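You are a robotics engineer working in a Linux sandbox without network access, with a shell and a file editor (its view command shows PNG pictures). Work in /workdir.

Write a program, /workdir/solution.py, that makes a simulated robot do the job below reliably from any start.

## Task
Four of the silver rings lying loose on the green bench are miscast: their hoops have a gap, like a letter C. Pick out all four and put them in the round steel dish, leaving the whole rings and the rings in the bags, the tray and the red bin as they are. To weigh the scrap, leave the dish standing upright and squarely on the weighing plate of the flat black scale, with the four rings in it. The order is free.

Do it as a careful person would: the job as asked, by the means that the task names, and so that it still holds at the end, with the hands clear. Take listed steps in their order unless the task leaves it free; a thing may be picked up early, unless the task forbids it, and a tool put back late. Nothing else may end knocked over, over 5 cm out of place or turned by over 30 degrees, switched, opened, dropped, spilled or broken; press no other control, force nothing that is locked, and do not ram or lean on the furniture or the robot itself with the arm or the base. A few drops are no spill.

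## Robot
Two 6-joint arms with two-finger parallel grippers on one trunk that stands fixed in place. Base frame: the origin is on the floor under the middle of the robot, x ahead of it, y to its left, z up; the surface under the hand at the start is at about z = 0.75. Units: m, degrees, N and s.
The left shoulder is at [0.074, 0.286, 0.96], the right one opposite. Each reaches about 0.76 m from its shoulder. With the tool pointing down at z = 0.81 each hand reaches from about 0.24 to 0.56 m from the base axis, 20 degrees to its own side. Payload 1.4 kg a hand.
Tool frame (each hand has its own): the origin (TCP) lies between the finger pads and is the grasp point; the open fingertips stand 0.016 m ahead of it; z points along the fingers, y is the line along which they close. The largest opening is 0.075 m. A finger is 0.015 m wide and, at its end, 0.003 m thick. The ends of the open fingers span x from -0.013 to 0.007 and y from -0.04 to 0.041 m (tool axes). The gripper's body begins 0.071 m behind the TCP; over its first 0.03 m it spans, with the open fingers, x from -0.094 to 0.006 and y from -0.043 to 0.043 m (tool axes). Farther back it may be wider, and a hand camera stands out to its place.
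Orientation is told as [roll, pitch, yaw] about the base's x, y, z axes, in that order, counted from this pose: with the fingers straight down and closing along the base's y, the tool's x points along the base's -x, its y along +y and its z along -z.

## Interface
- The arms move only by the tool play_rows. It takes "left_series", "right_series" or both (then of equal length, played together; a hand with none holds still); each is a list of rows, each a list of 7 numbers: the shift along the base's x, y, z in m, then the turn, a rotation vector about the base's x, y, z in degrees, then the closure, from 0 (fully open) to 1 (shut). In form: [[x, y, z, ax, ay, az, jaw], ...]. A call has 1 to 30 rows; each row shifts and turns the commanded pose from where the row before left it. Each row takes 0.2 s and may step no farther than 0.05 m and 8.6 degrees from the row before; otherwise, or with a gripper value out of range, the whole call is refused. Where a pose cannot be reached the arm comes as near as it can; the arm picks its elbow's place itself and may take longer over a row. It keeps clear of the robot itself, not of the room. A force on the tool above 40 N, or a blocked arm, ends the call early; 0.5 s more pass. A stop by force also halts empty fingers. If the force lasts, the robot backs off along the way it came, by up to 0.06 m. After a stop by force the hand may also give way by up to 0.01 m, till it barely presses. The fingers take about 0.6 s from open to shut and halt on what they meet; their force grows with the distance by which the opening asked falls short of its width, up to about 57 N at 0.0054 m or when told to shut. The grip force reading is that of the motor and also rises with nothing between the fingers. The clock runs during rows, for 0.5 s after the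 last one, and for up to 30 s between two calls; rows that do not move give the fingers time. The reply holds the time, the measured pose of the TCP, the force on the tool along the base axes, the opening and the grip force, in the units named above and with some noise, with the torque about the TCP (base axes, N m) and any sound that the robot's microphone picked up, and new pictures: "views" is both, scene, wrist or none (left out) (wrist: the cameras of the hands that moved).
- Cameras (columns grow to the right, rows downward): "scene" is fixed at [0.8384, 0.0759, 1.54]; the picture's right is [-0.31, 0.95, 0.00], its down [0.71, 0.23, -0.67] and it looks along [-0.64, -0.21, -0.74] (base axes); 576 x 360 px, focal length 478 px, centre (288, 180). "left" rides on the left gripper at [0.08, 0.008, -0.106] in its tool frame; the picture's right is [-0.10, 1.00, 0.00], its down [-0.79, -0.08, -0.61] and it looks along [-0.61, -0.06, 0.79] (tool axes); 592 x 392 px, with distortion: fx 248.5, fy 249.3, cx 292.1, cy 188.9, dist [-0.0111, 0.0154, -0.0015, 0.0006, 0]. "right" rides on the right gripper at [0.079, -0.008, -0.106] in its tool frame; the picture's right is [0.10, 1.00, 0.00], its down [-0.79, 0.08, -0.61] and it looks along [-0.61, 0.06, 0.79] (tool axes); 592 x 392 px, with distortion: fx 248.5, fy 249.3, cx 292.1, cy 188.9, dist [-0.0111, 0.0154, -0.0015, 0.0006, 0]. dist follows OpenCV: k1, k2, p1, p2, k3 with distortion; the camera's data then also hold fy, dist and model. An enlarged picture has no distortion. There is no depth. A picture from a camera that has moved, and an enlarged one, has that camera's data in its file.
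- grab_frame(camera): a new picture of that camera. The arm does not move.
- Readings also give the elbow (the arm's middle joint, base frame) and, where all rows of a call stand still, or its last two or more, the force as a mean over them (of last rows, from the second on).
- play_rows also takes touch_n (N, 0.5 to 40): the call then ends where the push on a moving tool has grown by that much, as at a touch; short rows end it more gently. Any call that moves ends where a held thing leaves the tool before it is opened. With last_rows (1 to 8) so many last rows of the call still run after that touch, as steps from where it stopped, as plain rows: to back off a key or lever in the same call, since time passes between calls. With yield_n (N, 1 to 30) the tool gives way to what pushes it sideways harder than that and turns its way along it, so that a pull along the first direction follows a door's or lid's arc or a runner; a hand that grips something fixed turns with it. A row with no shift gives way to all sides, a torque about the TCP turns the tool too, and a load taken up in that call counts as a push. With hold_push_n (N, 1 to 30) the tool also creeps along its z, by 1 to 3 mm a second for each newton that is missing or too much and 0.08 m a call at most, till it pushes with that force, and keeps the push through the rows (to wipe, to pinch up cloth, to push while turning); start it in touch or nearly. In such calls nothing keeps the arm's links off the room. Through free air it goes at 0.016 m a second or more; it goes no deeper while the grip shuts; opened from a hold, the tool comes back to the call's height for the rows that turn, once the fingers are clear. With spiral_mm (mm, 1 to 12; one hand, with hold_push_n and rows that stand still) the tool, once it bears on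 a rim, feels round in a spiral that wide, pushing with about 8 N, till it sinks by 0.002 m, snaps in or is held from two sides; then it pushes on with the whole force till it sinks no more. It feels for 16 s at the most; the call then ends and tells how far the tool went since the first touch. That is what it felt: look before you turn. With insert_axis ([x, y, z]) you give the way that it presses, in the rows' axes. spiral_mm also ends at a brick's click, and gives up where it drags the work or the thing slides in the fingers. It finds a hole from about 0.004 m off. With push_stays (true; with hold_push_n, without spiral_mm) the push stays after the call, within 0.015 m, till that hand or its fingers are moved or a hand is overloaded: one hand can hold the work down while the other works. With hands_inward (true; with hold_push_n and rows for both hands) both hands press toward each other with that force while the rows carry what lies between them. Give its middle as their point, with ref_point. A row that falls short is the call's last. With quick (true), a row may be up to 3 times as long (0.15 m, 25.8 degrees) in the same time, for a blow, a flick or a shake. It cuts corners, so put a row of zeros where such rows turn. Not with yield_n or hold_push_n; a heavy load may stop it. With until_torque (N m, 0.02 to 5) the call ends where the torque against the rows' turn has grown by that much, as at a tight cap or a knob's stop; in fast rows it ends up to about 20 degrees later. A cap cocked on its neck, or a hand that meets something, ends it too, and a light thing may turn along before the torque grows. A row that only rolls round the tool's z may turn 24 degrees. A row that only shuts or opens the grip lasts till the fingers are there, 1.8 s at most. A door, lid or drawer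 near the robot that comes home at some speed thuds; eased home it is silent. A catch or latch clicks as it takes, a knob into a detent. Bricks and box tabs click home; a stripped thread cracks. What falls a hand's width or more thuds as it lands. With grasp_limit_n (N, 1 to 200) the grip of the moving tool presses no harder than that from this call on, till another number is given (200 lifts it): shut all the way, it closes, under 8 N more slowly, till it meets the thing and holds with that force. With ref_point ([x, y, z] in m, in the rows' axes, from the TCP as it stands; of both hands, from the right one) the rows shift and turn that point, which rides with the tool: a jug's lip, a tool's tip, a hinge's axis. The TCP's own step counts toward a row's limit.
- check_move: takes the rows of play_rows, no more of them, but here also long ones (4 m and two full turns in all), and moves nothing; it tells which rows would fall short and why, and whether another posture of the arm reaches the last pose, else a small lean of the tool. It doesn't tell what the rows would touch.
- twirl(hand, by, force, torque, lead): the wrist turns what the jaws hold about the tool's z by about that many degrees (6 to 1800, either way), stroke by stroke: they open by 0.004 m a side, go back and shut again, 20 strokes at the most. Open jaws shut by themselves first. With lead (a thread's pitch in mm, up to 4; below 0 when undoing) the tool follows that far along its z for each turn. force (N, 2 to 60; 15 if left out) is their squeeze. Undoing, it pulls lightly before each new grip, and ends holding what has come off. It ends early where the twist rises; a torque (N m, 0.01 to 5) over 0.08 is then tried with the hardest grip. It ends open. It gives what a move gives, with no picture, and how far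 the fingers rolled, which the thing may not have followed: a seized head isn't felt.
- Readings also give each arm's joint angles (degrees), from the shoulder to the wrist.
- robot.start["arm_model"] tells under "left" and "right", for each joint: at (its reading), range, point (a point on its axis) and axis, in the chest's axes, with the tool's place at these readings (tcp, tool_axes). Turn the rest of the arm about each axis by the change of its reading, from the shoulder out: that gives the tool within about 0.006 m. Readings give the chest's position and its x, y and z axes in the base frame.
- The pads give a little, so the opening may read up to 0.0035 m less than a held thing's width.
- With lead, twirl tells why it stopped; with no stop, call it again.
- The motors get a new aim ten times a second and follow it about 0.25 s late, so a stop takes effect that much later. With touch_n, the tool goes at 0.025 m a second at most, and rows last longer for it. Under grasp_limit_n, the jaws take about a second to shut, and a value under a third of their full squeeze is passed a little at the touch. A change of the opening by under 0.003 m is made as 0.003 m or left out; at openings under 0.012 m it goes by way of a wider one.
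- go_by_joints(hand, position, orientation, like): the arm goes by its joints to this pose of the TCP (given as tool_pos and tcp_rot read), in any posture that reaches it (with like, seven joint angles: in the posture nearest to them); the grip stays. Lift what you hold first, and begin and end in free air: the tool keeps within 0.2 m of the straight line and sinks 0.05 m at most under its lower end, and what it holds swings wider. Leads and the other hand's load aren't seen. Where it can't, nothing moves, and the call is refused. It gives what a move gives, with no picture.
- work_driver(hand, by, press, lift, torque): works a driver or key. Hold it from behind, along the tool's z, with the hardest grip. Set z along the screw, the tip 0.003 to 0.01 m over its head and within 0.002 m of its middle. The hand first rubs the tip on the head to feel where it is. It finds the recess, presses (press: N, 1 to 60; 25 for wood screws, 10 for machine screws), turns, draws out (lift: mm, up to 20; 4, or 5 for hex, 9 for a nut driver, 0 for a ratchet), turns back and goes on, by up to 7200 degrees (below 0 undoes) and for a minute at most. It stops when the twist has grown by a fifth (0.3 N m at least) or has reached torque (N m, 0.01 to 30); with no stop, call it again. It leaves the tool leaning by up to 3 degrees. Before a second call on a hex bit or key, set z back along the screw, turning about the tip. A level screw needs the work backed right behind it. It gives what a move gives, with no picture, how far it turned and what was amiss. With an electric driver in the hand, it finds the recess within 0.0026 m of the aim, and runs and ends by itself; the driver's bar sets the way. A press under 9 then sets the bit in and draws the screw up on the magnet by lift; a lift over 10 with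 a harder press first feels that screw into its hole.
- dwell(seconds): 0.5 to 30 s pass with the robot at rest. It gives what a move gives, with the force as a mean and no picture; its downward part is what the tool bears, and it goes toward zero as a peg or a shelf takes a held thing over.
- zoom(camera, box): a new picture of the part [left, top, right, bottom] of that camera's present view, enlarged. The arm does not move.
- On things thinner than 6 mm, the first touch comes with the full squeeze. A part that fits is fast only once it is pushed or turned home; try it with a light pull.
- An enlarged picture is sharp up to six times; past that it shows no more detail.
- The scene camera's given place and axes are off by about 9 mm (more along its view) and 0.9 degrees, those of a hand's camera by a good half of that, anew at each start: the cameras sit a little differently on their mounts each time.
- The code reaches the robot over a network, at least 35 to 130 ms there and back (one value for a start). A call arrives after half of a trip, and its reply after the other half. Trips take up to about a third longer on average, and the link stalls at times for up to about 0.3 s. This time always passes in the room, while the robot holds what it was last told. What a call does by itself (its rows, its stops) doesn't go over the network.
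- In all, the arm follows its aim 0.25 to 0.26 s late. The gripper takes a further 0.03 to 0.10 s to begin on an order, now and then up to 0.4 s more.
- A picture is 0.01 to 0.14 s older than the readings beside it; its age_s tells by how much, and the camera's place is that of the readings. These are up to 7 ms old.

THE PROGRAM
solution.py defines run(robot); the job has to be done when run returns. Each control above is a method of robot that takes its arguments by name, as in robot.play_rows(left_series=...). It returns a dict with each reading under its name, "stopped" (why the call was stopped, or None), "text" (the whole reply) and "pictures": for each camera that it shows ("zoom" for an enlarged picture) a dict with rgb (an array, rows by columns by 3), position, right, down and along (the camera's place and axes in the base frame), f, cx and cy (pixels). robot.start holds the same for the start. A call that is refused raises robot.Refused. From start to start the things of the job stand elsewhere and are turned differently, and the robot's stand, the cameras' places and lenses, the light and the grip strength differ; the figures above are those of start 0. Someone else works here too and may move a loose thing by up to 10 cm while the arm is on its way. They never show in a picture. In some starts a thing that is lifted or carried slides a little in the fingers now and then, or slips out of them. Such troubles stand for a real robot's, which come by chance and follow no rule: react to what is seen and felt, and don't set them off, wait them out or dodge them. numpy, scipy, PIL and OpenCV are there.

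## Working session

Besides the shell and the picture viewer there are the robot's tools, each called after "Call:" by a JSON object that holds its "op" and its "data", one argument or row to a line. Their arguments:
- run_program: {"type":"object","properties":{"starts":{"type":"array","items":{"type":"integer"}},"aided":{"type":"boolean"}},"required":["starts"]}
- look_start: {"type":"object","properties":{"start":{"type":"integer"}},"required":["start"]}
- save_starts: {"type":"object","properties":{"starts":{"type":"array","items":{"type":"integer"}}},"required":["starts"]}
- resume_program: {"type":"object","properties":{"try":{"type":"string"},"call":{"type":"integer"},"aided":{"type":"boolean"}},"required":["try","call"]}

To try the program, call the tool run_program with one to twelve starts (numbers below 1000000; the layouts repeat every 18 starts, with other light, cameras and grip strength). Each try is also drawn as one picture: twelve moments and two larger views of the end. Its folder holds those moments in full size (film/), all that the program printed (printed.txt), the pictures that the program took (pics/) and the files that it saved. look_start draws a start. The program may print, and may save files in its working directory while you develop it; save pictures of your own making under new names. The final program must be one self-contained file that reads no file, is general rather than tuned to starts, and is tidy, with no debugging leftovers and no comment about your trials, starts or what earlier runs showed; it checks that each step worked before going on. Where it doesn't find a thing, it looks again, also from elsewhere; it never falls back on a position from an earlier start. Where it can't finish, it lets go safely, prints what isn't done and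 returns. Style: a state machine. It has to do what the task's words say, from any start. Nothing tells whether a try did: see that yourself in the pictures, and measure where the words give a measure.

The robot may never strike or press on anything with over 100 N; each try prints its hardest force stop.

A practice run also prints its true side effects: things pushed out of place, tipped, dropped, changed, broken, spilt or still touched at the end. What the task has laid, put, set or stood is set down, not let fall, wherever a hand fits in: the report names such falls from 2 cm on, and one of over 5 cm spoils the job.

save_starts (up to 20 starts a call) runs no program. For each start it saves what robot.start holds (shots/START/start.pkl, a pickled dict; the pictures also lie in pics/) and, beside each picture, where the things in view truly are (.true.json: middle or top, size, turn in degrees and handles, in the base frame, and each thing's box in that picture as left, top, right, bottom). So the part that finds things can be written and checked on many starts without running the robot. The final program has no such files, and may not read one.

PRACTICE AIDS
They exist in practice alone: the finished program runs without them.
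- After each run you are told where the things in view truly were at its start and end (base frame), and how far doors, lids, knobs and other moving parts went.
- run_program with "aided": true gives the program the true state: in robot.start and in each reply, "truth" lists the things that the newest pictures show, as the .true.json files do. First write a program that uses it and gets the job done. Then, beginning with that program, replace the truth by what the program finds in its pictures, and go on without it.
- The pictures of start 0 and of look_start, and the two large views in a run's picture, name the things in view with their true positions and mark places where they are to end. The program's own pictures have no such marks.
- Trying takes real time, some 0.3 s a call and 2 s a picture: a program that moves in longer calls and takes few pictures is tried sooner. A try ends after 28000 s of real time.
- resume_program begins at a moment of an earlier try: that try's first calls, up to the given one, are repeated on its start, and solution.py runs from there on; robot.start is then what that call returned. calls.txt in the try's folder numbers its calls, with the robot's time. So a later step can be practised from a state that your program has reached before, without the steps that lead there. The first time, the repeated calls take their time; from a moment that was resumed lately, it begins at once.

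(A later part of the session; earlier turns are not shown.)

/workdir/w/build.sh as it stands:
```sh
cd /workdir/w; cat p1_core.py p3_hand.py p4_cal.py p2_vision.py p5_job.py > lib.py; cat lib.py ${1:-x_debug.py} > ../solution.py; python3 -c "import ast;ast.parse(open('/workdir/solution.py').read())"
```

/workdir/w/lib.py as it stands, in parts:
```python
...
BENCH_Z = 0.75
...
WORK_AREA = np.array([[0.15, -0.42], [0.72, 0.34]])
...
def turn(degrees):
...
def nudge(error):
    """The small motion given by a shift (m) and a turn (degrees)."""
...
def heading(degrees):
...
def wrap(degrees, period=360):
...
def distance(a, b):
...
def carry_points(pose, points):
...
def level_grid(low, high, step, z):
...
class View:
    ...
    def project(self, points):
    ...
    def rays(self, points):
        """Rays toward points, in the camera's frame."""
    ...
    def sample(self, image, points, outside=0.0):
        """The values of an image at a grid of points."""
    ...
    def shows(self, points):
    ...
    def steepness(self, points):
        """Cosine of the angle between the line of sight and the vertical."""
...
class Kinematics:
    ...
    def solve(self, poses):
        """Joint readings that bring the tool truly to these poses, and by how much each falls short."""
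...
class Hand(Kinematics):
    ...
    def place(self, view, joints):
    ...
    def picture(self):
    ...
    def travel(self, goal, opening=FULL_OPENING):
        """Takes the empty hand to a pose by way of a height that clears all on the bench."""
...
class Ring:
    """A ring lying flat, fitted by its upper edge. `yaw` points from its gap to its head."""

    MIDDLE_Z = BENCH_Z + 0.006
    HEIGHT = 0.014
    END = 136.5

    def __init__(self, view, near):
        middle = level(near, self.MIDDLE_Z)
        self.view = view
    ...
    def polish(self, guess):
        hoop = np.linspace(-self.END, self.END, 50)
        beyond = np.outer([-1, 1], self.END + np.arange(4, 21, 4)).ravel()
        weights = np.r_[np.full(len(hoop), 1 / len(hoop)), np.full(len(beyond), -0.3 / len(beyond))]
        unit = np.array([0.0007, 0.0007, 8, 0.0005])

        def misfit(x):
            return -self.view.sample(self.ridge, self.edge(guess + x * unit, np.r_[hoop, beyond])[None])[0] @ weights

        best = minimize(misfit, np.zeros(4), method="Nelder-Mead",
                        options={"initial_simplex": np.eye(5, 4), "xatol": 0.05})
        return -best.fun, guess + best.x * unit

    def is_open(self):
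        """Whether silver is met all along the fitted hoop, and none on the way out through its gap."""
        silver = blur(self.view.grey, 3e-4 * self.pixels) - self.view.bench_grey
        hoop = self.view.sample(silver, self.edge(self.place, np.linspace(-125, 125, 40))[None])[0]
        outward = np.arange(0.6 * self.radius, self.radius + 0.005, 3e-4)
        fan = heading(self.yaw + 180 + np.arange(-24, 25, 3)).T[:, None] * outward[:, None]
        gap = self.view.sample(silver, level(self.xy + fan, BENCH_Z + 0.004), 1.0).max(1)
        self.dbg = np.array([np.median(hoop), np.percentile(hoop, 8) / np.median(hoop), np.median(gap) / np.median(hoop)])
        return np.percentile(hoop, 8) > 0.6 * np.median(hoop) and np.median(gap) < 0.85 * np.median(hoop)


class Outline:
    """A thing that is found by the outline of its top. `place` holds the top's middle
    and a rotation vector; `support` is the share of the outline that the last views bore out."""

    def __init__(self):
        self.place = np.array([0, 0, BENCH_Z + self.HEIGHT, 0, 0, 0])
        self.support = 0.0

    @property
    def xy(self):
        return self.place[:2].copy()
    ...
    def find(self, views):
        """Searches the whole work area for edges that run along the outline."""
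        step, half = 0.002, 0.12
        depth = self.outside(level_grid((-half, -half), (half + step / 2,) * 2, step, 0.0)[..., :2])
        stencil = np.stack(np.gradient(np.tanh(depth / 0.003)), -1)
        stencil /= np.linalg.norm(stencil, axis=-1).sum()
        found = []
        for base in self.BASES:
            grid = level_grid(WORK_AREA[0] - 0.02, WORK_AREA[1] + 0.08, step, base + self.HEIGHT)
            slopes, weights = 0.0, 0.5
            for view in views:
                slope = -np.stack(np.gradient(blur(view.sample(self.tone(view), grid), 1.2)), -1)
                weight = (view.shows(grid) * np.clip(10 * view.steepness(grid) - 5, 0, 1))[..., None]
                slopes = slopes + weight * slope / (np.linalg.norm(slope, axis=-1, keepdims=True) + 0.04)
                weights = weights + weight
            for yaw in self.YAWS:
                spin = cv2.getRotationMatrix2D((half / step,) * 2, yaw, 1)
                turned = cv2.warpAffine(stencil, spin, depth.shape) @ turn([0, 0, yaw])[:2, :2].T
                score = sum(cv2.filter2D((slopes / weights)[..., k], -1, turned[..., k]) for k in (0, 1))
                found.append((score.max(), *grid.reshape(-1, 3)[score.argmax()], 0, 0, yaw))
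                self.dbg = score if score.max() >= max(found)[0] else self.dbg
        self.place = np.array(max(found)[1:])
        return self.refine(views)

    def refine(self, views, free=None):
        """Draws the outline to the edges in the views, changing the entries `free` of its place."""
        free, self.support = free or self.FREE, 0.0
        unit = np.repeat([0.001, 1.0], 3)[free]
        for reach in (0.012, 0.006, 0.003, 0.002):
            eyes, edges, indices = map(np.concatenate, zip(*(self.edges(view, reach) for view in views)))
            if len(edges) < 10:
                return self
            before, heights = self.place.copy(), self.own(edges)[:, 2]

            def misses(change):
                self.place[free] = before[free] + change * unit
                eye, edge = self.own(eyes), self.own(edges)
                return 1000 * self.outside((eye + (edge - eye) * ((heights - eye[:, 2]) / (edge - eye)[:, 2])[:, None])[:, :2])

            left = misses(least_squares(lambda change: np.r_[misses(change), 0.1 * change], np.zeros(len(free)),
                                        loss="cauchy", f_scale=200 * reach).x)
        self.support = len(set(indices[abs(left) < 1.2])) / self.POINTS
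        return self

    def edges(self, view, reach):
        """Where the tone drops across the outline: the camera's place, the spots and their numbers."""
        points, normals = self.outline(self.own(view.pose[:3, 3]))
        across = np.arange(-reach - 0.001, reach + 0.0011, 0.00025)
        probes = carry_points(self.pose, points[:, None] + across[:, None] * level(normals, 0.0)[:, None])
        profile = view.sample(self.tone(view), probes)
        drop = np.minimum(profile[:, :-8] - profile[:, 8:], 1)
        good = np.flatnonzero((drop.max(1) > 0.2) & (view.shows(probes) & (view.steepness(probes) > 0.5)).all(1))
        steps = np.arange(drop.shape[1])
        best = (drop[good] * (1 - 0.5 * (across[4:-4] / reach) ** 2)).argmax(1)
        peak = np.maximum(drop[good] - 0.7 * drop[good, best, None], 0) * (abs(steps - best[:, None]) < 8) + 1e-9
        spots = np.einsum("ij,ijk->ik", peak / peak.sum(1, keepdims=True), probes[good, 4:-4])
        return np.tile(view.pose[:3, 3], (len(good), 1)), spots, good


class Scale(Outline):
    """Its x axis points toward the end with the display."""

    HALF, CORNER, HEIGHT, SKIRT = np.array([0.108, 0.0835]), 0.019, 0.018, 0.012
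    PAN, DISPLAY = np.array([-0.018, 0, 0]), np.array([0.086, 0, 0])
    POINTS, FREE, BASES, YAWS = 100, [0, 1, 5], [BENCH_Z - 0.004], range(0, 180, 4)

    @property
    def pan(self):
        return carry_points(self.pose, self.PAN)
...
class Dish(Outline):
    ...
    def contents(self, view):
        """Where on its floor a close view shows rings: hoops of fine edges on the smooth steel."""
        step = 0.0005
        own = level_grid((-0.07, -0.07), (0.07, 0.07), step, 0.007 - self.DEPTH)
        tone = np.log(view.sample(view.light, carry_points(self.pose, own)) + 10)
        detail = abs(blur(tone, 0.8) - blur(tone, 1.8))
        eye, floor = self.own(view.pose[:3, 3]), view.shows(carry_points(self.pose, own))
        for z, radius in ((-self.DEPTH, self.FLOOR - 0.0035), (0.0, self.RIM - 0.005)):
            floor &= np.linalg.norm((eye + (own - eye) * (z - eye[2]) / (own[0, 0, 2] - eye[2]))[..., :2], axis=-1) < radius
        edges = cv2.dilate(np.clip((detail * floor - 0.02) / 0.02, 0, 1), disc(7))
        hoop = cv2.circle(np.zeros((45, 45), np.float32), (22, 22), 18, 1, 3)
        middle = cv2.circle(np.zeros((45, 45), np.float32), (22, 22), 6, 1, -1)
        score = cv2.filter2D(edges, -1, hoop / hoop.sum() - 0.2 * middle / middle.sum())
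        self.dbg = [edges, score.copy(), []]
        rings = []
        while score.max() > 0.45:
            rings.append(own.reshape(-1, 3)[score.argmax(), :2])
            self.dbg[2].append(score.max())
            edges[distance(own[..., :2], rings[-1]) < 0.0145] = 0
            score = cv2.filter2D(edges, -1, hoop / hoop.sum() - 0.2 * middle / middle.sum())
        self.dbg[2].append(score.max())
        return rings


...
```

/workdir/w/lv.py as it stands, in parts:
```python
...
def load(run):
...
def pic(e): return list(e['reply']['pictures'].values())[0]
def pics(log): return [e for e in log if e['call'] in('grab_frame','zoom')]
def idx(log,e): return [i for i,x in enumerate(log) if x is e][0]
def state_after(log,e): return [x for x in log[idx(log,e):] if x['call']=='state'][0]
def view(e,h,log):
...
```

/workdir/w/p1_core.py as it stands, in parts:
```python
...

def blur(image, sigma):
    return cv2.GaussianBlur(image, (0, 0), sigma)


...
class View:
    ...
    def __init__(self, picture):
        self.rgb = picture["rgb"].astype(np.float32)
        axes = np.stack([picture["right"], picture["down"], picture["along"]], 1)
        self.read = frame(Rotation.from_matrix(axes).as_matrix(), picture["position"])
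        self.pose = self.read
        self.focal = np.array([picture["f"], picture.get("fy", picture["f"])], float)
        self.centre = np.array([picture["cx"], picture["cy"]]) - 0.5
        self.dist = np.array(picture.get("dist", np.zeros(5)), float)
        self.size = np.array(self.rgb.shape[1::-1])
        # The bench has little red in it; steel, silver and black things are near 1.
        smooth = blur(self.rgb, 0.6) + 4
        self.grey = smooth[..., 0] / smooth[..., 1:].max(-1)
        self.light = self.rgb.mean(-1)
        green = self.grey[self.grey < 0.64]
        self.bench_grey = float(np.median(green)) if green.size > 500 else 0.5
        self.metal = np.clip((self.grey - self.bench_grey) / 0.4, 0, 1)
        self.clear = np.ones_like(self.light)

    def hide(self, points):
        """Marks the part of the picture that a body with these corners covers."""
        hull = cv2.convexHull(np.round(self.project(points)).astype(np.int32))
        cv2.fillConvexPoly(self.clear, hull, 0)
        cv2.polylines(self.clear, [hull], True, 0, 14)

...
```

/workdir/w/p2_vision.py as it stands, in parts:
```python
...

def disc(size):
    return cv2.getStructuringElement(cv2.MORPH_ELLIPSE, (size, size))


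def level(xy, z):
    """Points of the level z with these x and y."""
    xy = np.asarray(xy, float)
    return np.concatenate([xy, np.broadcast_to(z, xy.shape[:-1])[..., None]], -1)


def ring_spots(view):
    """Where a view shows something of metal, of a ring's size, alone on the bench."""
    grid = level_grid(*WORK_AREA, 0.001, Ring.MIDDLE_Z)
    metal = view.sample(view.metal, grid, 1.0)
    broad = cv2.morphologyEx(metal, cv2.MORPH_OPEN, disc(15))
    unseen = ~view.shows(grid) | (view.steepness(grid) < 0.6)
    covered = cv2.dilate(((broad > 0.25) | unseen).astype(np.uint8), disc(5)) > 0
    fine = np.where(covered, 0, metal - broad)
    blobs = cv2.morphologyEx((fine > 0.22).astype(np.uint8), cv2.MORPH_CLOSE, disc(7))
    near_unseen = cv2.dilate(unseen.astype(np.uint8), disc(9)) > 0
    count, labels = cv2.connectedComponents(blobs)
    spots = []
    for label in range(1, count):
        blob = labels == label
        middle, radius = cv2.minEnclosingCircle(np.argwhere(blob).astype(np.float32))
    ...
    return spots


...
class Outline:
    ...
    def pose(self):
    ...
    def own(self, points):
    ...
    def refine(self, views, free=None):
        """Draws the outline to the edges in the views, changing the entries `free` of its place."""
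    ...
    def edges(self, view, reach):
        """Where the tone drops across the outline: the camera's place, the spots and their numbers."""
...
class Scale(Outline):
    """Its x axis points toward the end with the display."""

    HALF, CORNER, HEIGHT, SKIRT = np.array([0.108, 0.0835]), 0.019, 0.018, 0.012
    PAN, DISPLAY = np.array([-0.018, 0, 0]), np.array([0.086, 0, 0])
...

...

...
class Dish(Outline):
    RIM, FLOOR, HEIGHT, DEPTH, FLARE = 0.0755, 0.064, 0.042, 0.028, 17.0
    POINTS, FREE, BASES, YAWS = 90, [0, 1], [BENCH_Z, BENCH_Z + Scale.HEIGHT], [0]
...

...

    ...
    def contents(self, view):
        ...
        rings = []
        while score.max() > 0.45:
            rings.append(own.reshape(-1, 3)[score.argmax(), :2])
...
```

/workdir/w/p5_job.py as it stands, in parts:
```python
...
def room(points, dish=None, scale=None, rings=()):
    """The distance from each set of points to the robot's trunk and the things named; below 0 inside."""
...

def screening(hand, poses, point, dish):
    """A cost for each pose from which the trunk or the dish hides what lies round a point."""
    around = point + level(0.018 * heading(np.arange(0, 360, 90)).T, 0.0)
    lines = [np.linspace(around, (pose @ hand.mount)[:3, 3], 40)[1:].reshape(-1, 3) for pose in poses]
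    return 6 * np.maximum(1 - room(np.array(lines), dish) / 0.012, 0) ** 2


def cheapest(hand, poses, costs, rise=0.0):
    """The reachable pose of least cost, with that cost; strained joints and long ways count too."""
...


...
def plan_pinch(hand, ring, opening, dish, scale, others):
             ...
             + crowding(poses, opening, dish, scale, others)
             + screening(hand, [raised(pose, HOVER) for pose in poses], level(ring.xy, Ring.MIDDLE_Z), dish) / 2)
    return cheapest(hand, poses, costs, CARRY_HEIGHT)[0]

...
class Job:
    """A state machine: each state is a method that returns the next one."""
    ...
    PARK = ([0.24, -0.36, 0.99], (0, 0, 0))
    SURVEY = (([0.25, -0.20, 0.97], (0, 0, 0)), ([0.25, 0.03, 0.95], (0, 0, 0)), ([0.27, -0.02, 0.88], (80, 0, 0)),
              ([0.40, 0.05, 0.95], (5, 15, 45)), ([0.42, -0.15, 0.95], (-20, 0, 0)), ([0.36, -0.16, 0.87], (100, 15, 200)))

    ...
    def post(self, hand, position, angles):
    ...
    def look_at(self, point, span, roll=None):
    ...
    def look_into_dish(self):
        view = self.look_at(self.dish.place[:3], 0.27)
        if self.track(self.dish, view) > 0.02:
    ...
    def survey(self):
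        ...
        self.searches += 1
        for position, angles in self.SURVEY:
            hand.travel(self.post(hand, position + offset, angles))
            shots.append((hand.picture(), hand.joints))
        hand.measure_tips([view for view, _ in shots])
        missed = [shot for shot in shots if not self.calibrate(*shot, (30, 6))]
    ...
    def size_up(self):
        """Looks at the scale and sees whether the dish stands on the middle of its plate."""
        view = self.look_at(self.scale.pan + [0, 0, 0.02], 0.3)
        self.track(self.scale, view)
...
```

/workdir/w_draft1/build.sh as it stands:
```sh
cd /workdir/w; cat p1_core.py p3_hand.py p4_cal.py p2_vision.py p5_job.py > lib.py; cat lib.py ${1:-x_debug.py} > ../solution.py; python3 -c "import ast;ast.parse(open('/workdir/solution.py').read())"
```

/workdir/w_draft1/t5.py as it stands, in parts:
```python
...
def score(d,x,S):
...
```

View /workdir/w/a.png

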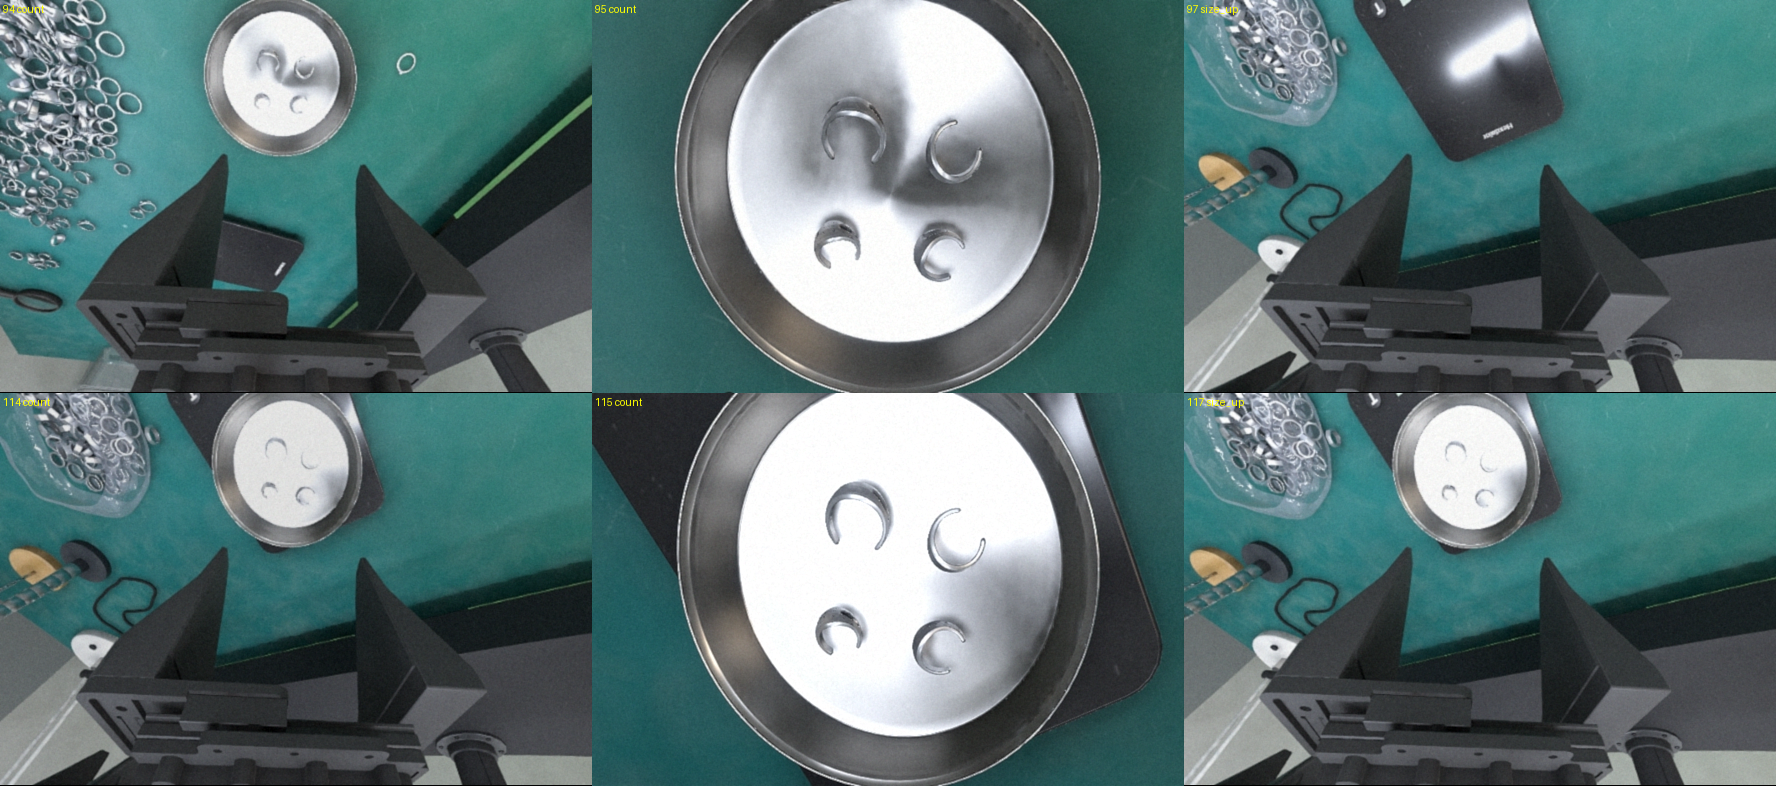

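```bash
cd /workdir/w && python3 - <<'E'
s=open('p1_core.py').read()
s=s.replace('''        green = self.grey[self.grey < 0.64]
        self.bench_grey = float(np.median(green)) if green.size > 500 else 0.5
''','''        green = self.grey < max(0.64, np.percentile(self.grey, 1))
        self.bench_grey, self.bench_light = float(np.median(self.grey[green])), float(np.median(self.light[green]))
''')
s=s.replace('''def blur(image, sigma):
    return cv2.GaussianBlur(image, (0, 0), sigma)
''','''def level(xy, z):
    """Points of the level z with these x and y."""
    xy = np.asarray(xy, float)
    return np.concatenate([xy, np.broadcast_to(z, xy.shape[:-1])[..., None]], -1)


def blur(image, sigma):
    return cv2.GaussianBlur(image, (0, 0), sigma)


def disc(size):
    return cv2.getStructuringElement(cv2.MORPH_ELLIPSE, (int(size) | 1,) * 2)
''')
s=s.replace('''    def hide(self, points):''','''    def lit(self, size):
        """1 but for dark patches wider than `size` pixels, such as the scale's top or the trunk."""
        light = cv2.morphologyEx(blur(self.light, 0.6), cv2.MORPH_CLOSE, disc(size))
        return np.clip((light / self.bench_light - 0.45) / 0.2, 0, 1)

    def hide(self, points):''')
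open('p1_core.py','w').write(s)
s=open('p2_vision.py').read()
a=s.index('def disc(size)');b=s.index('def ring_spots')
s=s[:a]+s[b:]
s=s.replace("HALF, CORNER, HEIGHT, SKIRT = np.array([0.108, 0.0835])","HALF, CORNER, HEIGHT, SKIRT = np.array([0.1095, 0.084])")
s=s.replace("= 0.0755, 0.064,","= 0.076, 0.064,")
s=s.replace("while score.max() > 0.45:","while score.max() > 0.55:")
open('p2_vision.py','w').write(s)
E
sh build.sh; cat > t20.py <<'E'
from lv import *
rows=[];dr=[]
for run in sys.argv[1:]:
    log,h=load(run)
    for e in pics(log):
        if e['state'] in('survey','size_up') and e['call']=='grab_frame':
            v=view(e,h,log);st=state_after(log,e);s=Scale();s.place=st['scale'].copy()
            if not s.place[0]: continue
            s.refine([v]);eye,sp,i=s.edges(v,.005);E=s.own(v.pose[:3,3]);own=s.own(sp)
            for a,b,ax in((0,2,0),(1,3,1)):
                A,B=i//25==a,i//25==b
                if A.sum()>8 and B.sum()>8:
                    w=np.median(own[A,ax])-np.median(own[B,ax]);sl=max(abs(E[ax])-s.HALF[ax],0)/E[2]
                    rows.append((ax,e['kw']['camera']=='scene',w/2*1e3,sl,E[2]))
rows=np.array(rows)
for ax in(0,1):
  for sc in(0,1):
    R=rows[(rows[:,0]==ax)&(rows[:,1]==sc)];R=R[np.argsort(R[:,3])]
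    print(ax,sc,' '.join('%.1f@%.2f'%(r[2],r[3]) for r in R))
E
python3 t20.py 008_start18 008_start22 008_start23 008_start25
```

```text
0 0 109.7@0.00 109.8@0.00 109.3@0.00 109.8@0.00
0 1 108.5@0.24
1 0 84.1@0.00 84.1@0.00 84.2@0.00 83.7@0.00 84.3@0.00 84.5@0.00 84.8@0.00 83.0@0.09 83.7@0.10 83.2@0.16 82.8@0.24 83.3@0.26 82.3@0.27
1 1 83.4@0.00 84.5@0.00 82.8@0.14 81.7@0.35 81.6@0.36 81.7@0.36 81.8@0.36
```

```bash
cd /workdir/w && cat > p2_vision.py <<'E'


# ---------------------------------------------------------------- things

def ring_spots(view, base=BENCH_Z):
    """Where a view shows something of metal, of a ring's size, lying alone on the level `base`."""
    grid = level_grid(*WORK_AREA, 0.001, base + Ring.MIDDLE)
    pixels = view.focal[0] / (view.pose[2, 3] - base)
    metal = view.sample(view.metal * view.lit(0.006 * pixels + 2), grid, 1.0)
    broad = cv2.morphologyEx(metal, cv2.MORPH_OPEN, disc(15))
    unseen = ~view.shows(grid) | (view.steepness(grid) < 0.6)
    covered = cv2.dilate(((broad > 0.25) | unseen).astype(np.uint8), disc(5)) > 0
    fine = np.where(covered, 0, metal - broad)
    blobs = cv2.morphologyEx((fine > 0.22).astype(np.uint8), cv2.MORPH_CLOSE, disc(7))
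    near_unseen = cv2.dilate(unseen.astype(np.uint8), disc(9)) > 0
    count, labels = cv2.connectedComponents(blobs)
    spots = []
    for label in range(1, count):
        blob = labels == label
        middle, radius = cv2.minEnclosingCircle(np.argwhere(blob).astype(np.float32))
        if 5 < radius < 18 and fine[blob].max() > 0.4 and fine[blob].sum() > 12 and not near_unseen[blob].any():
            spots.append(grid[0, 0, :2] + 0.001 * np.array(middle))
    return spots


class Ring:
    """A ring lying flat, fitted by its upper edge. `yaw` points from its gap to its head."""

    MIDDLE, HEIGHT = 0.006, 0.014
    END = 136.5

    def __init__(self, view, near, base=BENCH_Z):
        middle = level(near, base + self.MIDDLE)
        self.view, self.base = view, base
        pixels = view.focal[0] / view.rays(middle)[2]
        lit = view.lit(0.005 * pixels)
        self.silver = blur((view.grey - view.bench_grey) * lit, 3e-4 * pixels)
        rough, self.ridge = (blur(view.metal * lit, s) - blur(view.metal * lit, 3.7 * s) for s in (7e-4 * pixels, 4e-4 * pixels))
        shifts = level_grid((-0.012, -0.012), (0.0125, 0.0125), 0.001, 0.0).reshape(-1, 3)
        moves = view.project(middle + shifts) - view.project(middle)
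        hoop = np.linspace(-self.END, self.END, 28)
        guesses = []
        for yaw in range(0, 360, 12):
            for radius in (0.008, 0.009, 0.0105):
                curves = view.project(self.edge([*near, yaw, radius], hoop)) + moves[:, None]
                scores = cv2.remap(rough, curves.astype(np.float32), None, cv2.INTER_LINEAR).mean(1)
                guesses.append((scores.max(), *(near + shifts[scores.argmax(), :2]), yaw, radius))
        self.fit, self.place = max((self.polish(guess[1:]) for guess in sorted(guesses)[-3:]), key=lambda r: r[0])
        self.xy, self.yaw, self.radius = self.place[:2], self.place[2], self.place[3]
        self.miscast = self.is_open() and self.fit > 0.2 and 0.007 < self.radius < 0.012

    def matches(self, other):
        return self.fit > 0.2 and distance(self.xy, other.xy) < 0.006 and abs(wrap(self.yaw - other.yaw)) < 15

    def edge(self, place, angles):
        x, y, yaw, radius = place
        cos, sin = heading(angles)
        half_width = 0.0018 + 0.0049 * ((1 + cos) / 2) ** 3.3
        axes = turn([0, 0, yaw]) @ turn([0, -13, 0])
        return np.stack([radius * cos, radius * sin, half_width], -1) @ axes.T + [x, y, self.base + 0.004]

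    def polish(self, guess):
        hoop = np.linspace(-self.END, self.END, 50)
        beyond = np.outer([-1, 1], self.END + np.arange(4, 21, 4)).ravel()
        weights = np.r_[np.full(len(hoop), 1 / len(hoop)), np.full(len(beyond), -0.3 / len(beyond))]
        unit = np.array([0.0007, 0.0007, 8, 0.0005])

        def misfit(x):
            return -self.view.sample(self.ridge, self.edge(guess + x * unit, np.r_[hoop, beyond])[None])[0] @ weights

        best = minimize(misfit, np.zeros(4), method="Nelder-Mead",
                        options={"initial_simplex": np.eye(5, 4), "xatol": 0.05})
        return -best.fun, guess + best.x * unit

    def is_open(self):
        """Whether silver is met all along the fitted hoop, and none on the way out through its gap."""
        hoop = self.view.sample(self.silver, self.edge(self.place, np.linspace(-125, 125, 40))[None])[0]
        outward = np.arange(0.6 * self.radius, self.radius + 0.005, 3e-4)
        fan = heading(self.yaw + 180 + np.arange(-24, 25, 3)).T[:, None] * outward[:, None]
        gap = self.view.sample(self.silver, level(self.xy + fan, self.base + 0.004), 1.0).max(1)
        self.dbg = np.array([np.median(hoop), np.percentile(hoop, 8) / np.median(hoop), np.median(gap) / np.median(hoop)])
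        return np.percentile(hoop, 8) > 0.6 * np.median(hoop) and np.median(gap) < 0.8 * np.median(hoop)


class Outline:
    """A thing that is found by the outline of its top. `place` holds the top's middle
    and a rotation vector; `support` is the share of the outline that the last views bore out."""

    def __init__(self):
        self.place = np.array([0, 0, BENCH_Z + self.HEIGHT, 0, 0, 0])
        self.support = 0.0
        self.points, self.normals = self.outline()

    @property
    def xy(self):
        return self.place[:2].copy()

    @property
    def pose(self):
        return nudge(self.place)

    def own(self, points):
        return carry_points(np.linalg.inv(self.pose), points)

    def find(self, views):
        """Searches the whole work area for edges that run along the outline."""
        step, half = 0.002, 0.12
        depth = self.outside(level_grid((-half, -half), (half + step / 2,) * 2, step, 0.0)[..., :2])
        stencil = np.stack(np.gradient(np.tanh(depth / 0.003)), -1)
        found = []
        for base in self.BASES:
            grid = level_grid(WORK_AREA[0] - 0.02, WORK_AREA[1] + 0.08, step, base + self.HEIGHT)
            slopes, weights = 0.0, 0.5
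            for view in views:
                slope = -np.stack(np.gradient(blur(view.sample(self.tone(view), grid), 1.2)), -1)
                weight = (view.shows(grid) * np.clip(10 * view.steepness(grid) - 5, 0, 1))[..., None]
                slopes = slopes + weight * slope / (np.linalg.norm(slope, axis=-1, keepdims=True) + 0.04)
                weights = weights + weight
            for yaw in self.YAWS:
                spin = cv2.getRotationMatrix2D((half / step,) * 2, yaw, 1)
                turned = cv2.warpAffine(stencil, spin, depth.shape) @ turn([0, 0, yaw])[:2, :2].T
                score = sum(cv2.filter2D((slopes / weights)[..., k], -1, turned[..., k]) for k in (0, 1))
                found.append((score.max(), *grid.reshape(-1, 3)[score.argmax()], 0, 0, yaw))
        self.place = np.array(max(found)[1:])
        return self.refine(views)

    def refine(self, views, free=None):
        """Draws the outline to the edges in the views, changing the entries `free` of its place."""
        free, self.support = free or self.FREE, 0.0
        unit = np.repeat([0.001, 1.0], 3)[free]
        for reach in (0.012, 0.006, 0.003, 0.002):
            eyes, edges, indices = map(np.concatenate, zip(*(self.edges(view, reach) for view in views)))
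            if len(edges) < 10:
                return self
            before = self.place.copy()

            def misses(change):
                self.place[free] = before[free] + change * unit
                eye, edge = self.own(eyes), self.own(edges)
                return 1000 * self.outside((eye - (edge - eye) * (eye[:, 2:] / (edge - eye)[:, 2:]))[:, :2])

            left = misses(least_squares(lambda change: np.r_[misses(change), 0.1 * change], np.zeros(len(free)),
                                        loss="cauchy", f_scale=max(200 * reach, 1)).x)
        self.support = len(set(indices[abs(left) < 1.5])) / len(self.points)
        return self

    def edges(self, view, reach):
        """Where the tone drops across the outline: the camera's place, the spots and their numbers."""
        across = np.arange(-reach - 0.001, reach + 0.0011, 0.00025)
        probes = carry_points(self.pose, level(self.points[:, None] + across[:, None] * self.normals[:, None], 0.0))
        profile = view.sample(self.tone(view), probes)
        drop = np.minimum(profile[:, :-8] - profile[:, 8:], 1)
        good = np.flatnonzero((drop.max(1) > 0.2) & (view.shows(probes) & (view.steepness(probes) > 0.5)).all(1))
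        best = (drop[good] * (1 - 0.5 * (across[4:-4] / reach) ** 2)).argmax(1)
        near = abs(np.arange(drop.shape[1]) - best[:, None]) < 8
        peak = np.maximum(drop[good] - 0.7 * drop[good, best, None], 0) * near + 1e-9
        spots = np.einsum("ij,ijk->ik", peak / peak.sum(1, keepdims=True), probes[good, 4:-4])
        return np.tile(view.pose[:3, 3], (len(good), 1)), spots, good


class Scale(Outline):
    """Its x axis points toward the end with the display."""

    HALF, CORNER, HEIGHT = np.array([0.1097, 0.0842]), 0.019, 0.018
    PAN, DISPLAY = np.array([-0.018, 0, 0]), np.array([0.086, 0, 0])
    FREE, BASES, YAWS = [0, 1, 5], [BENCH_Z], range(0, 180, 4)

    @property
    def pan(self):
        return carry_points(self.pose, self.PAN)

    def tone(self, view):
        return view.metal

    def outline(self):
        along = np.linspace(-1, 1, 25)[:, None]
        sides = np.array([[1, 0], [0, 1], [-1, 0], [0, -1]])
        points = np.concatenate([side * self.HALF + along * side[::-1] * (self.HALF - self.CORNER) for side in sides])
        return points, np.repeat(sides, len(along), 0)

    def outside(self, xy):
        return np.max(abs(xy) - self.HALF, -1)

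    def find(self, views):
        def glow(side):
            patch = carry_points(self.pose, level_grid((-0.01, -0.02), (0.01, 0.02), 0.002, 0.0) + side * self.DISPLAY)
            values = np.concatenate([view.sample(view.light, patch)[view.shows(patch)] for view in views])
            return np.median(values) if values.size else 100.0

        super().find(views)
        self.place[5] += 180 * (glow(-1) > glow(1))
        return self


class Dish(Outline):
    RIM, FLOOR, HEIGHT, DEPTH, FLARE, WEIGHT = 0.076, 0.064, 0.042, 0.028, 17.0, 3.1
    FREE, BASES, YAWS = [0, 1], [BENCH_Z, BENCH_Z + Scale.HEIGHT], [0]

    def tone(self, view):
        return view.metal + 0.6 * np.log(blur(view.rgb[..., 0], 0.6) + 8)

    def outline(self):
        normals = heading(np.arange(0, 360, 4)).T
        return self.RIM * normals, normals

    def outside(self, xy):
        return np.linalg.norm(xy, axis=-1) - self.RIM

    def contents(self, view):
        """Where on its floor a close view shows rings: hoops of fine edges on the smooth steel."""
        own = level_grid((-0.07, -0.07), (0.07, 0.07), 0.0005, Ring.MIDDLE - self.DEPTH)
        grid, eye = carry_points(self.pose, own), self.own(view.pose[:3, 3])
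        tone = np.log(view.sample(view.light, grid) + 10)
        floor = cv2.erode(view.shows(grid).astype(np.uint8), disc(11)) > 0
        for z, radius in ((-self.DEPTH, self.FLOOR - 0.0035), (0.0, self.RIM - 0.005)):
            floor &= np.linalg.norm((eye + (own - eye) * (z - eye[2]) / (own[0, 0, 2] - eye[2]))[..., :2], axis=-1) < radius
        edges = cv2.dilate(np.clip(abs(blur(tone, 0.8) - blur(tone, 1.8)) * floor / 0.02 - 1, 0, 1), disc(7))
        hoop, middle = (cv2.circle(np.zeros((45, 45), np.float32), (22, 22), radius, 1, width)
                        for radius, width in ((18, 3), (6, -1)))
        rings = []
        self.dbg = [edges.copy(), None, []]
        while True:
            score = cv2.filter2D(edges, -1, hoop / hoop.sum() - 0.2 * middle / middle.sum(), borderType=cv2.BORDER_CONSTANT)
            self.dbg[2].append(score.max())
            if score.max() < 0.55:
                return rings
            rings.append(own.reshape(-1, 3)[score.argmax(), :2])
            edges[distance(own[..., :2], rings[-1]) < 0.0145] = 0
E
python3 - <<'E'
s=open('/workdir/w/p5_job.py').read()
s=s.replace("Ring.MIDDLE_Z","BENCH_Z + Ring.MIDDLE")
a=s.index("def screening");b=s.index("def cheapest")
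s=s[:a]+'''def screening(hand, poses, point, dish):
    """A cost for each pose from which the trunk or the dish is in the way of a look at a point."""
    lines = np.array([np.linspace(point, (pose @ hand.mount)[:3, 3], 40)[1:] for pose in poses])
    return 6 * np.maximum(1 - room(lines, dish) / 0.02, 0) ** 2


'''+s[b:]
s=s.replace('''    SURVEY = (([0.25, -0.20, 0.97], (0, 0, 0)), ([0.25, 0.03, 0.95], (0, 0, 0)), ([0.27, -0.02, 0.88], (80, 0, 0)),
              ([0.40, 0.05, 0.95], (5, 15, 45)), ([0.42, -0.15, 0.95], (-20, 0, 0)), ([0.36, -0.16, 0.87], (100, 15, 200)))''',
'''    SURVEY = (([0.27, -0.19, 0.93], (0, 14, 180)), ([0.26, 0.02, 0.91], (0, 20, 140)), ([0.27, -0.02, 0.88], (80, 0, 0)),
              ([0.36, -0.16, 0.87], (100, 15, 200)), ([0.39, 0.04, 0.95], (5, 17, 45)), ([0.41, -0.15, 0.95], (-20, 0, 0)))''')
s=s.replace('''        for position, angles in self.SURVEY:
            hand.travel(self.post(hand, position + offset, angles))
            shots.append((hand.picture(), hand.joints))
''','''        poses = np.array([self.post(hand, position + offset, angles) for position, angles in self.SURVEY])
        for pose in poses[hand.solve(poses)[1] < 0.01]:
            hand.travel(pose)
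            shots.append((hand.picture(), hand.joints))
''')
s=s.replace("self.look_at(self.dish.place[:3], 0.27)","self.look_at(self.dish.place[:3], 0.3)")
s=s.replace("self.look_at(self.scale.pan + [0, 0, 0.02], 0.3)","self.look_at(self.scale.place[:3], 0.39)")
open('/workdir/w/p5_job.py','w').write(s)
E
sh build.sh; sed -i 's/Ring.MIDDLE_Z/BENCH_Z+Ring.MIDDLE/' t7.py; python3 t18.py | grep -v '^   '; cat > t21.py <<'E'
from lv import *
log,h=load('008_start23')
class J: pass
for hand in (h,h.other):
  for k in range(4):
    offset = 0.03 * (k > 0) * level(heading(120 * k + 90), 0.3)
    poses=np.array([Job.post(None,hand,p+offset,a) for p,a in Job.SURVEY]);q,sh=hand.solve(poses);print(hand.name,k,sh*1e3,'cam x',(poses@hand.mount)[:,0,3]*1e3)
for run in ['008_start18','008_start22','008_start23','008_start25']:
    log,h=load(run);print(run)
    for e in pics(log):
        if e['state']=='survey':
            if run=='008_start23' or e['n']<20: print('  ',e['n'],[(s*1e3).round().astype(int).tolist() for s in ring_spots(view(e,h,log))])
        if e['state'] in('inspect','approach') and e['call']=='zoom':
            r=Ring(view(e,h,log),state_after(log,e)['ring'][:2]);print('     z',e['n'],r.xy*1e3,'%.0f %.2f'%(r.yaw,r.fit),(r.dbg*100).astype(int),r.miscast,end=';')
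    print()
E
python3 t21.py
```

```text
[0.192, -0.124] [ 238.3 -118.2  855. ] lean 12 cam [ 180.9 -117.2  975.6] 0.04
[0.176, 0.114] [222.9 111.6 854.9] lean 12 cam [170.  138.7 974.5] 0.03
[0.205, 0.139] [251.7 135.4 854.9] lean 12 cam [200.1 166.  974.3] 0.03
[0.198, 0.006] [242.5  17.1 855.4] lean 12 cam [186.8   0.3 975.6] 0.04
[0.35, -0.2] [ 395.6 -191.7  855.2] lean 12 cam [ 338.5 -199.   975.7] 0.04
right 0 [0. 0. 0. 0. 0. 0.] cam x [219.3 211.7 263.5 406.8 292.4 333.6]
right 1 [0. 0. 0. 0. 0. 0.] cam x [193.3 185.7 237.6 380.9 266.4 307.6]
right 2 [0. 0. 0. 0. 0. 0.] cam x [245.3 237.6 289.5 432.8 318.3 359.6]
right 3 [0. 0. 0. 0. 0. 0.] cam x [219.3 211.7 263.5 406.8 292.4 333.6]
left 0 [0. 0. 0. 0. 0. 0.] cam x [218.8 211.1 264.  407.6 291.7 332.8]
left 1 [0. 0. 0. 0. 0. 0.] cam x [192.8 185.2 238.  381.6 265.7 306.8]
left 2 [0. 0. 0. 0. 0. 0.] cam x [244.8 237.1 290.  433.6 317.7 358.8]
left 3 [0. 0. 0. 0. 0. 0.] cam x [218.8 211.1 264.  407.6 291.7 332.8]
008_start18
   5 [[194, -124], [196, 92], [307, -157], [330, -62], [341, -296]]
   7 [[193, 93], [306, -156], [330, -60], [340, -294]]
   9 [[331, -59]]
   11 [[515, 212]]
   13 [[343, -296], [587, 24], [602, 48]]
   16 [[190, -118], [309, -158]]
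   18 [[195, 93], [308, -157], [331, -61], [345, -295]]
     z 21 [ 192.9 -122.7] 10 0.41 [40 89 11] True;     z 24 [ 192.3 -123.5] 11 0.41 [40 89 12] True;     z 38 [189.7  94.1] 334 0.43 [39 96  6] True;     z 41 [191.9  95.8] 335 0.43 [38 96 10] True;     z 56 [ 306.8 -157.7] 74 0.42 [46 95 -1] True;     z 59 [ 309.3 -160.1] 73 0.45 [51 91 -5] True;     z 74 [329.8 -61.8] 209 0.40 [41 96  2] True;     z 77 [332.2 -61.8] 208 0.41 [44 91 -6] True;
008_start22
   5 [[154, 7], [249, -217], [302, -105], [314, -39]]
   7 [[199, 136], [248, -215], [301, -104], [314, -38], [331, -295]]
   9 [[302, -98], [315, -35]]
   11 [[509, 209]]
   13 [[334, -297], [579, 20], [594, 44]]
   16 [[248, -215]]
   18 [[315, -35], [338, -298], [504, 211]]
     z 22 [149.8 -14.9] 1 0.02 [  5  41 100] False;     z 26 [202.5 136. ] 128 0.41 [44 94  7] True;     z 29 [199.9 136.4] 129 0.42 [42 94  8] True;     z 48 [ 247.3 -221.2] 153 0.40 [41 95  8] True;     z 51 [ 247.3 -220.2] 153 0.41 [42 95  1] True;     z 67 [ 301.4 -107. ] 180 0.40 [43 94  4] True;     z 70 [ 302.6 -107.1] 180 0.44 [43 94  1] True;     z 86 [315.1 -40.5] 151 0.40 [43 94  8] True;     z 89 [315.9 -40.3] 151 0.43 [42 96  2] True;
008_start23
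   5 [[270, -48], [293, 50]]
   7 [[269, -48], [291, 48], [384, -240], [418, -215]]
   9 [[270, -45]]
   11 []
   13 [[386, -243], [419, -214], [630, 78]]
   16 []
   18 [[294, 49], [391, -243], [420, -213], [556, 268], [654, 287]]
     z 21 [268.2 -45.4] 309 0.43 [41 95  5] True;     z 24 [268.6 -45. ] 310 0.48 [44 94  0] True;     z 40 [290.9  46.4] 73 0.42 [47 95  0] True;     z 44 [293.9  46.5] 73 0.40 [50 95  0] True;     z 61 [ 386.6 -248.6] 276 0.38 [ 45  81 100] False;     z 64 [ 419.8 -213.5] 301 0.42 [44 92  4] True;     z 67 [ 419.3 -214.5] 301 0.47 [45 94  0] True;     z 81 [633.3  81.8] 287 0.30 [37 33 97] False;   86 []
   88 [[384, -243]]
   90 []
   92 []
   94 [[388, -246], [634, 78]]
   97 []
   99 [[391, -247], [471, 218], [558, 270], [659, 288]]
     z 102 [ 387. -246.] 10 0.35 [ 43  79 106] False;     z 106 [633.9  80.1] 307 0.31 [37 12 94] False;   112 []
   114 [[169, 116], [385, -243]]
   116 [[168, -43]]
   118 []
   120 [[387, -247], [633, 77]]
   123 []
   125 [[391, -247], [661, 287]]
     z 129 [175.2 115.1] 343 0.23 [ 43  62 130] False;     z 132 [ 388.2 -249. ] 131 0.34 [ 43  81 106] False;     z 135 [633.5  79.3] 307 0.31 [37 11 94] False;   141 []
   143 [[384, -243]]
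   145 []
   149 [[165, 118]]
   151 [[378, -241]]
   153 []
   155 [[383, -242], [405, 206], [439, 168]]
   157 []
   160 []
   162 [[387, -245], [650, 291]]
     z 165 [162.6 116.1] 340 0.43 [47 96  5] True;     z 168 [162.8 117.2] 340 0.32 [ 44  96 103] False;
008_start25
   5 [[182, -137], [227, 77]]
   7 [[210, 14]]
   9 [[213, -69], [440, -51]]
   11 [[431, 69], [436, -121], [441, -55]]
   13 [[431, -196], [432, 69], [438, -123], [431, 109], [443, -56], [497, 107]]
   16 [[431, -195], [437, -122]]
   18 [[433, 70], [434, -195], [439, -122], [443, -54], [604, 317], [672, 128], [693, 153]]
     z 21 [203.5 -31.9] 88 0.15 [34 29 47] False;     z 24 [222.4  74.9] 58 0.41 [44 92 17] True;     z 27 [225.   75.3] 58 0.45 [44 94 14] True;     z 44 [431.7  72.7] 240 0.41 [43 97  1] True;     z 48 [432.3  70.9] 240 0.35 [44 67 -2] True;     z 68 [ 431.2 -198.1] 136 0.35 [ 44  80 103] False;     z 71 [ 438.3 -123.3] 126 0.38 [49 91  1] True;     z 74 [ 441.2 -124.5] 126 0.42 [50 92 -5] True;     z 93 [443.7 -55.9] 144 0.42 [47 91  7] True;     z 96 [445.9 -57.2] 144 0.44 [47 96  8] True;
```

```bash
cd /workdir/w && sed -i 's/return 6 \* np.maximum(1 - room(lines, dish) \/ 0.02, 0) \*\* 2/return 14 * np.maximum(1 - room(lines, dish) \/ 0.02, 0) ** 2/; s/Ring.MIDDLE), dish) \/ 2)/Ring.MIDDLE), dish) \/ 4)/' p5_job.py && sh build.sh && python3 t18.py | grep -v '^   ' ; python3 lv.py 008_start25 '[5,7,9,18,21,48]' 3
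```

```text
[0.192, -0.124] [ 238.3 -118.2  855. ] lean 12 cam [ 180.9 -117.2  975.6] 0.03
[0.176, 0.114] [242.4 111.6 843. ] lean 24 cam [215.5 138.7 971. ] 0.04
[0.205, 0.139] [251.7 135.4 854.9] lean 12 cam [200.1 166.  974.3] 0.05
[0.198, 0.006] [242.5  17.1 855.4] lean 12 cam [186.8   0.3 975.6] 0.03
[0.35, -0.2] [ 395.6 -191.7  855.2] lean 12 cam [ 338.5 -199.   975.7] 0.06
```

View /workdir/w/a.png

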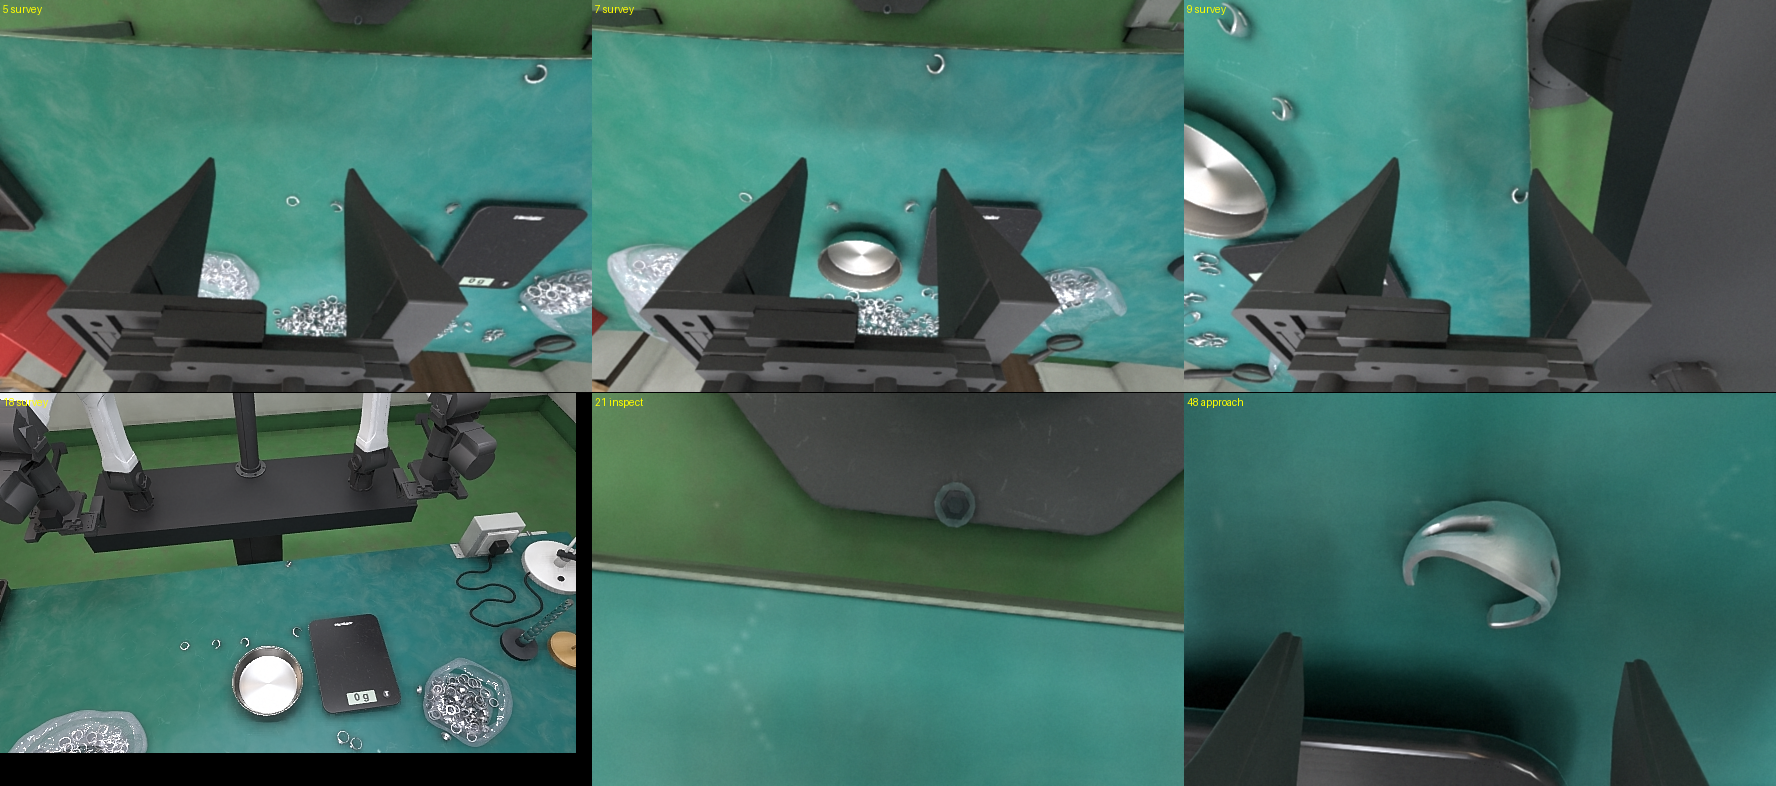

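```bash
cd /workdir/w && python3 - <<'E'
s=open('p2_vision.py').read()
s=s.replace('''    fine = np.where(covered, 0, metal - broad)
''','''    bench_edge = cv2.morphologyEx(cv2.dilate(metal, np.ones((3, 5))), cv2.MORPH_OPEN, np.ones((1, 45)))
    fine = np.where(covered, 0, metal - np.maximum(broad, 1.3 * bench_edge))
''')
open('p2_vision.py','w').write(s)
E
sh build.sh; cat > t22.py <<'E'
from lv import *
for run in sys.argv[1:]:
    log,h=load(run);T=[]
    for e in pics(log)[:8]:
        for t in e['reply'].get('truth') or []:
            c=np.array(t.get('centre',[0,0,0]))[:2]
            if t['name'].startswith('misc') and all(distance(c,o)>.005 for o in T): T.append(c)
    n=np.zeros(len(T),int);F=[]
    for e in pics(log):
        if e['state']=='survey' and e['n']<21:
            for s in ring_spots(view(e,h,log)):
                d=distance(np.array(T),s)
                if d.min()<.018: n[d.argmin()]+=1
                elif s[0]<.5 and all(distance(s,o)>.02 for o in F): F.append(s)
    print(run,[(int(t[0]*1e3),int(k)) for t,k in zip(T,n)],'other',[(s*1e3).round().astype(int).tolist() for s in F])
E
python3 t22.py 008_start18 008_start22 008_start23 008_start25
```

```text
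008_start18 [(192, 2), (306, 4), (328, 4), (194, 3)] other [[341, -296]]
008_start22 [(321, 4), (254, 3), (307, 3), (205, 1)] other [[331, -295]]
008_start23 [(422, 3), (274, 3), (298, 3), (176, 0)] other [[384, -240]]
008_start25 [(446, 5), (450, 4), (440, 3), (235, 2)] other [[430, -184], [431, 109], [497, 107]]
```

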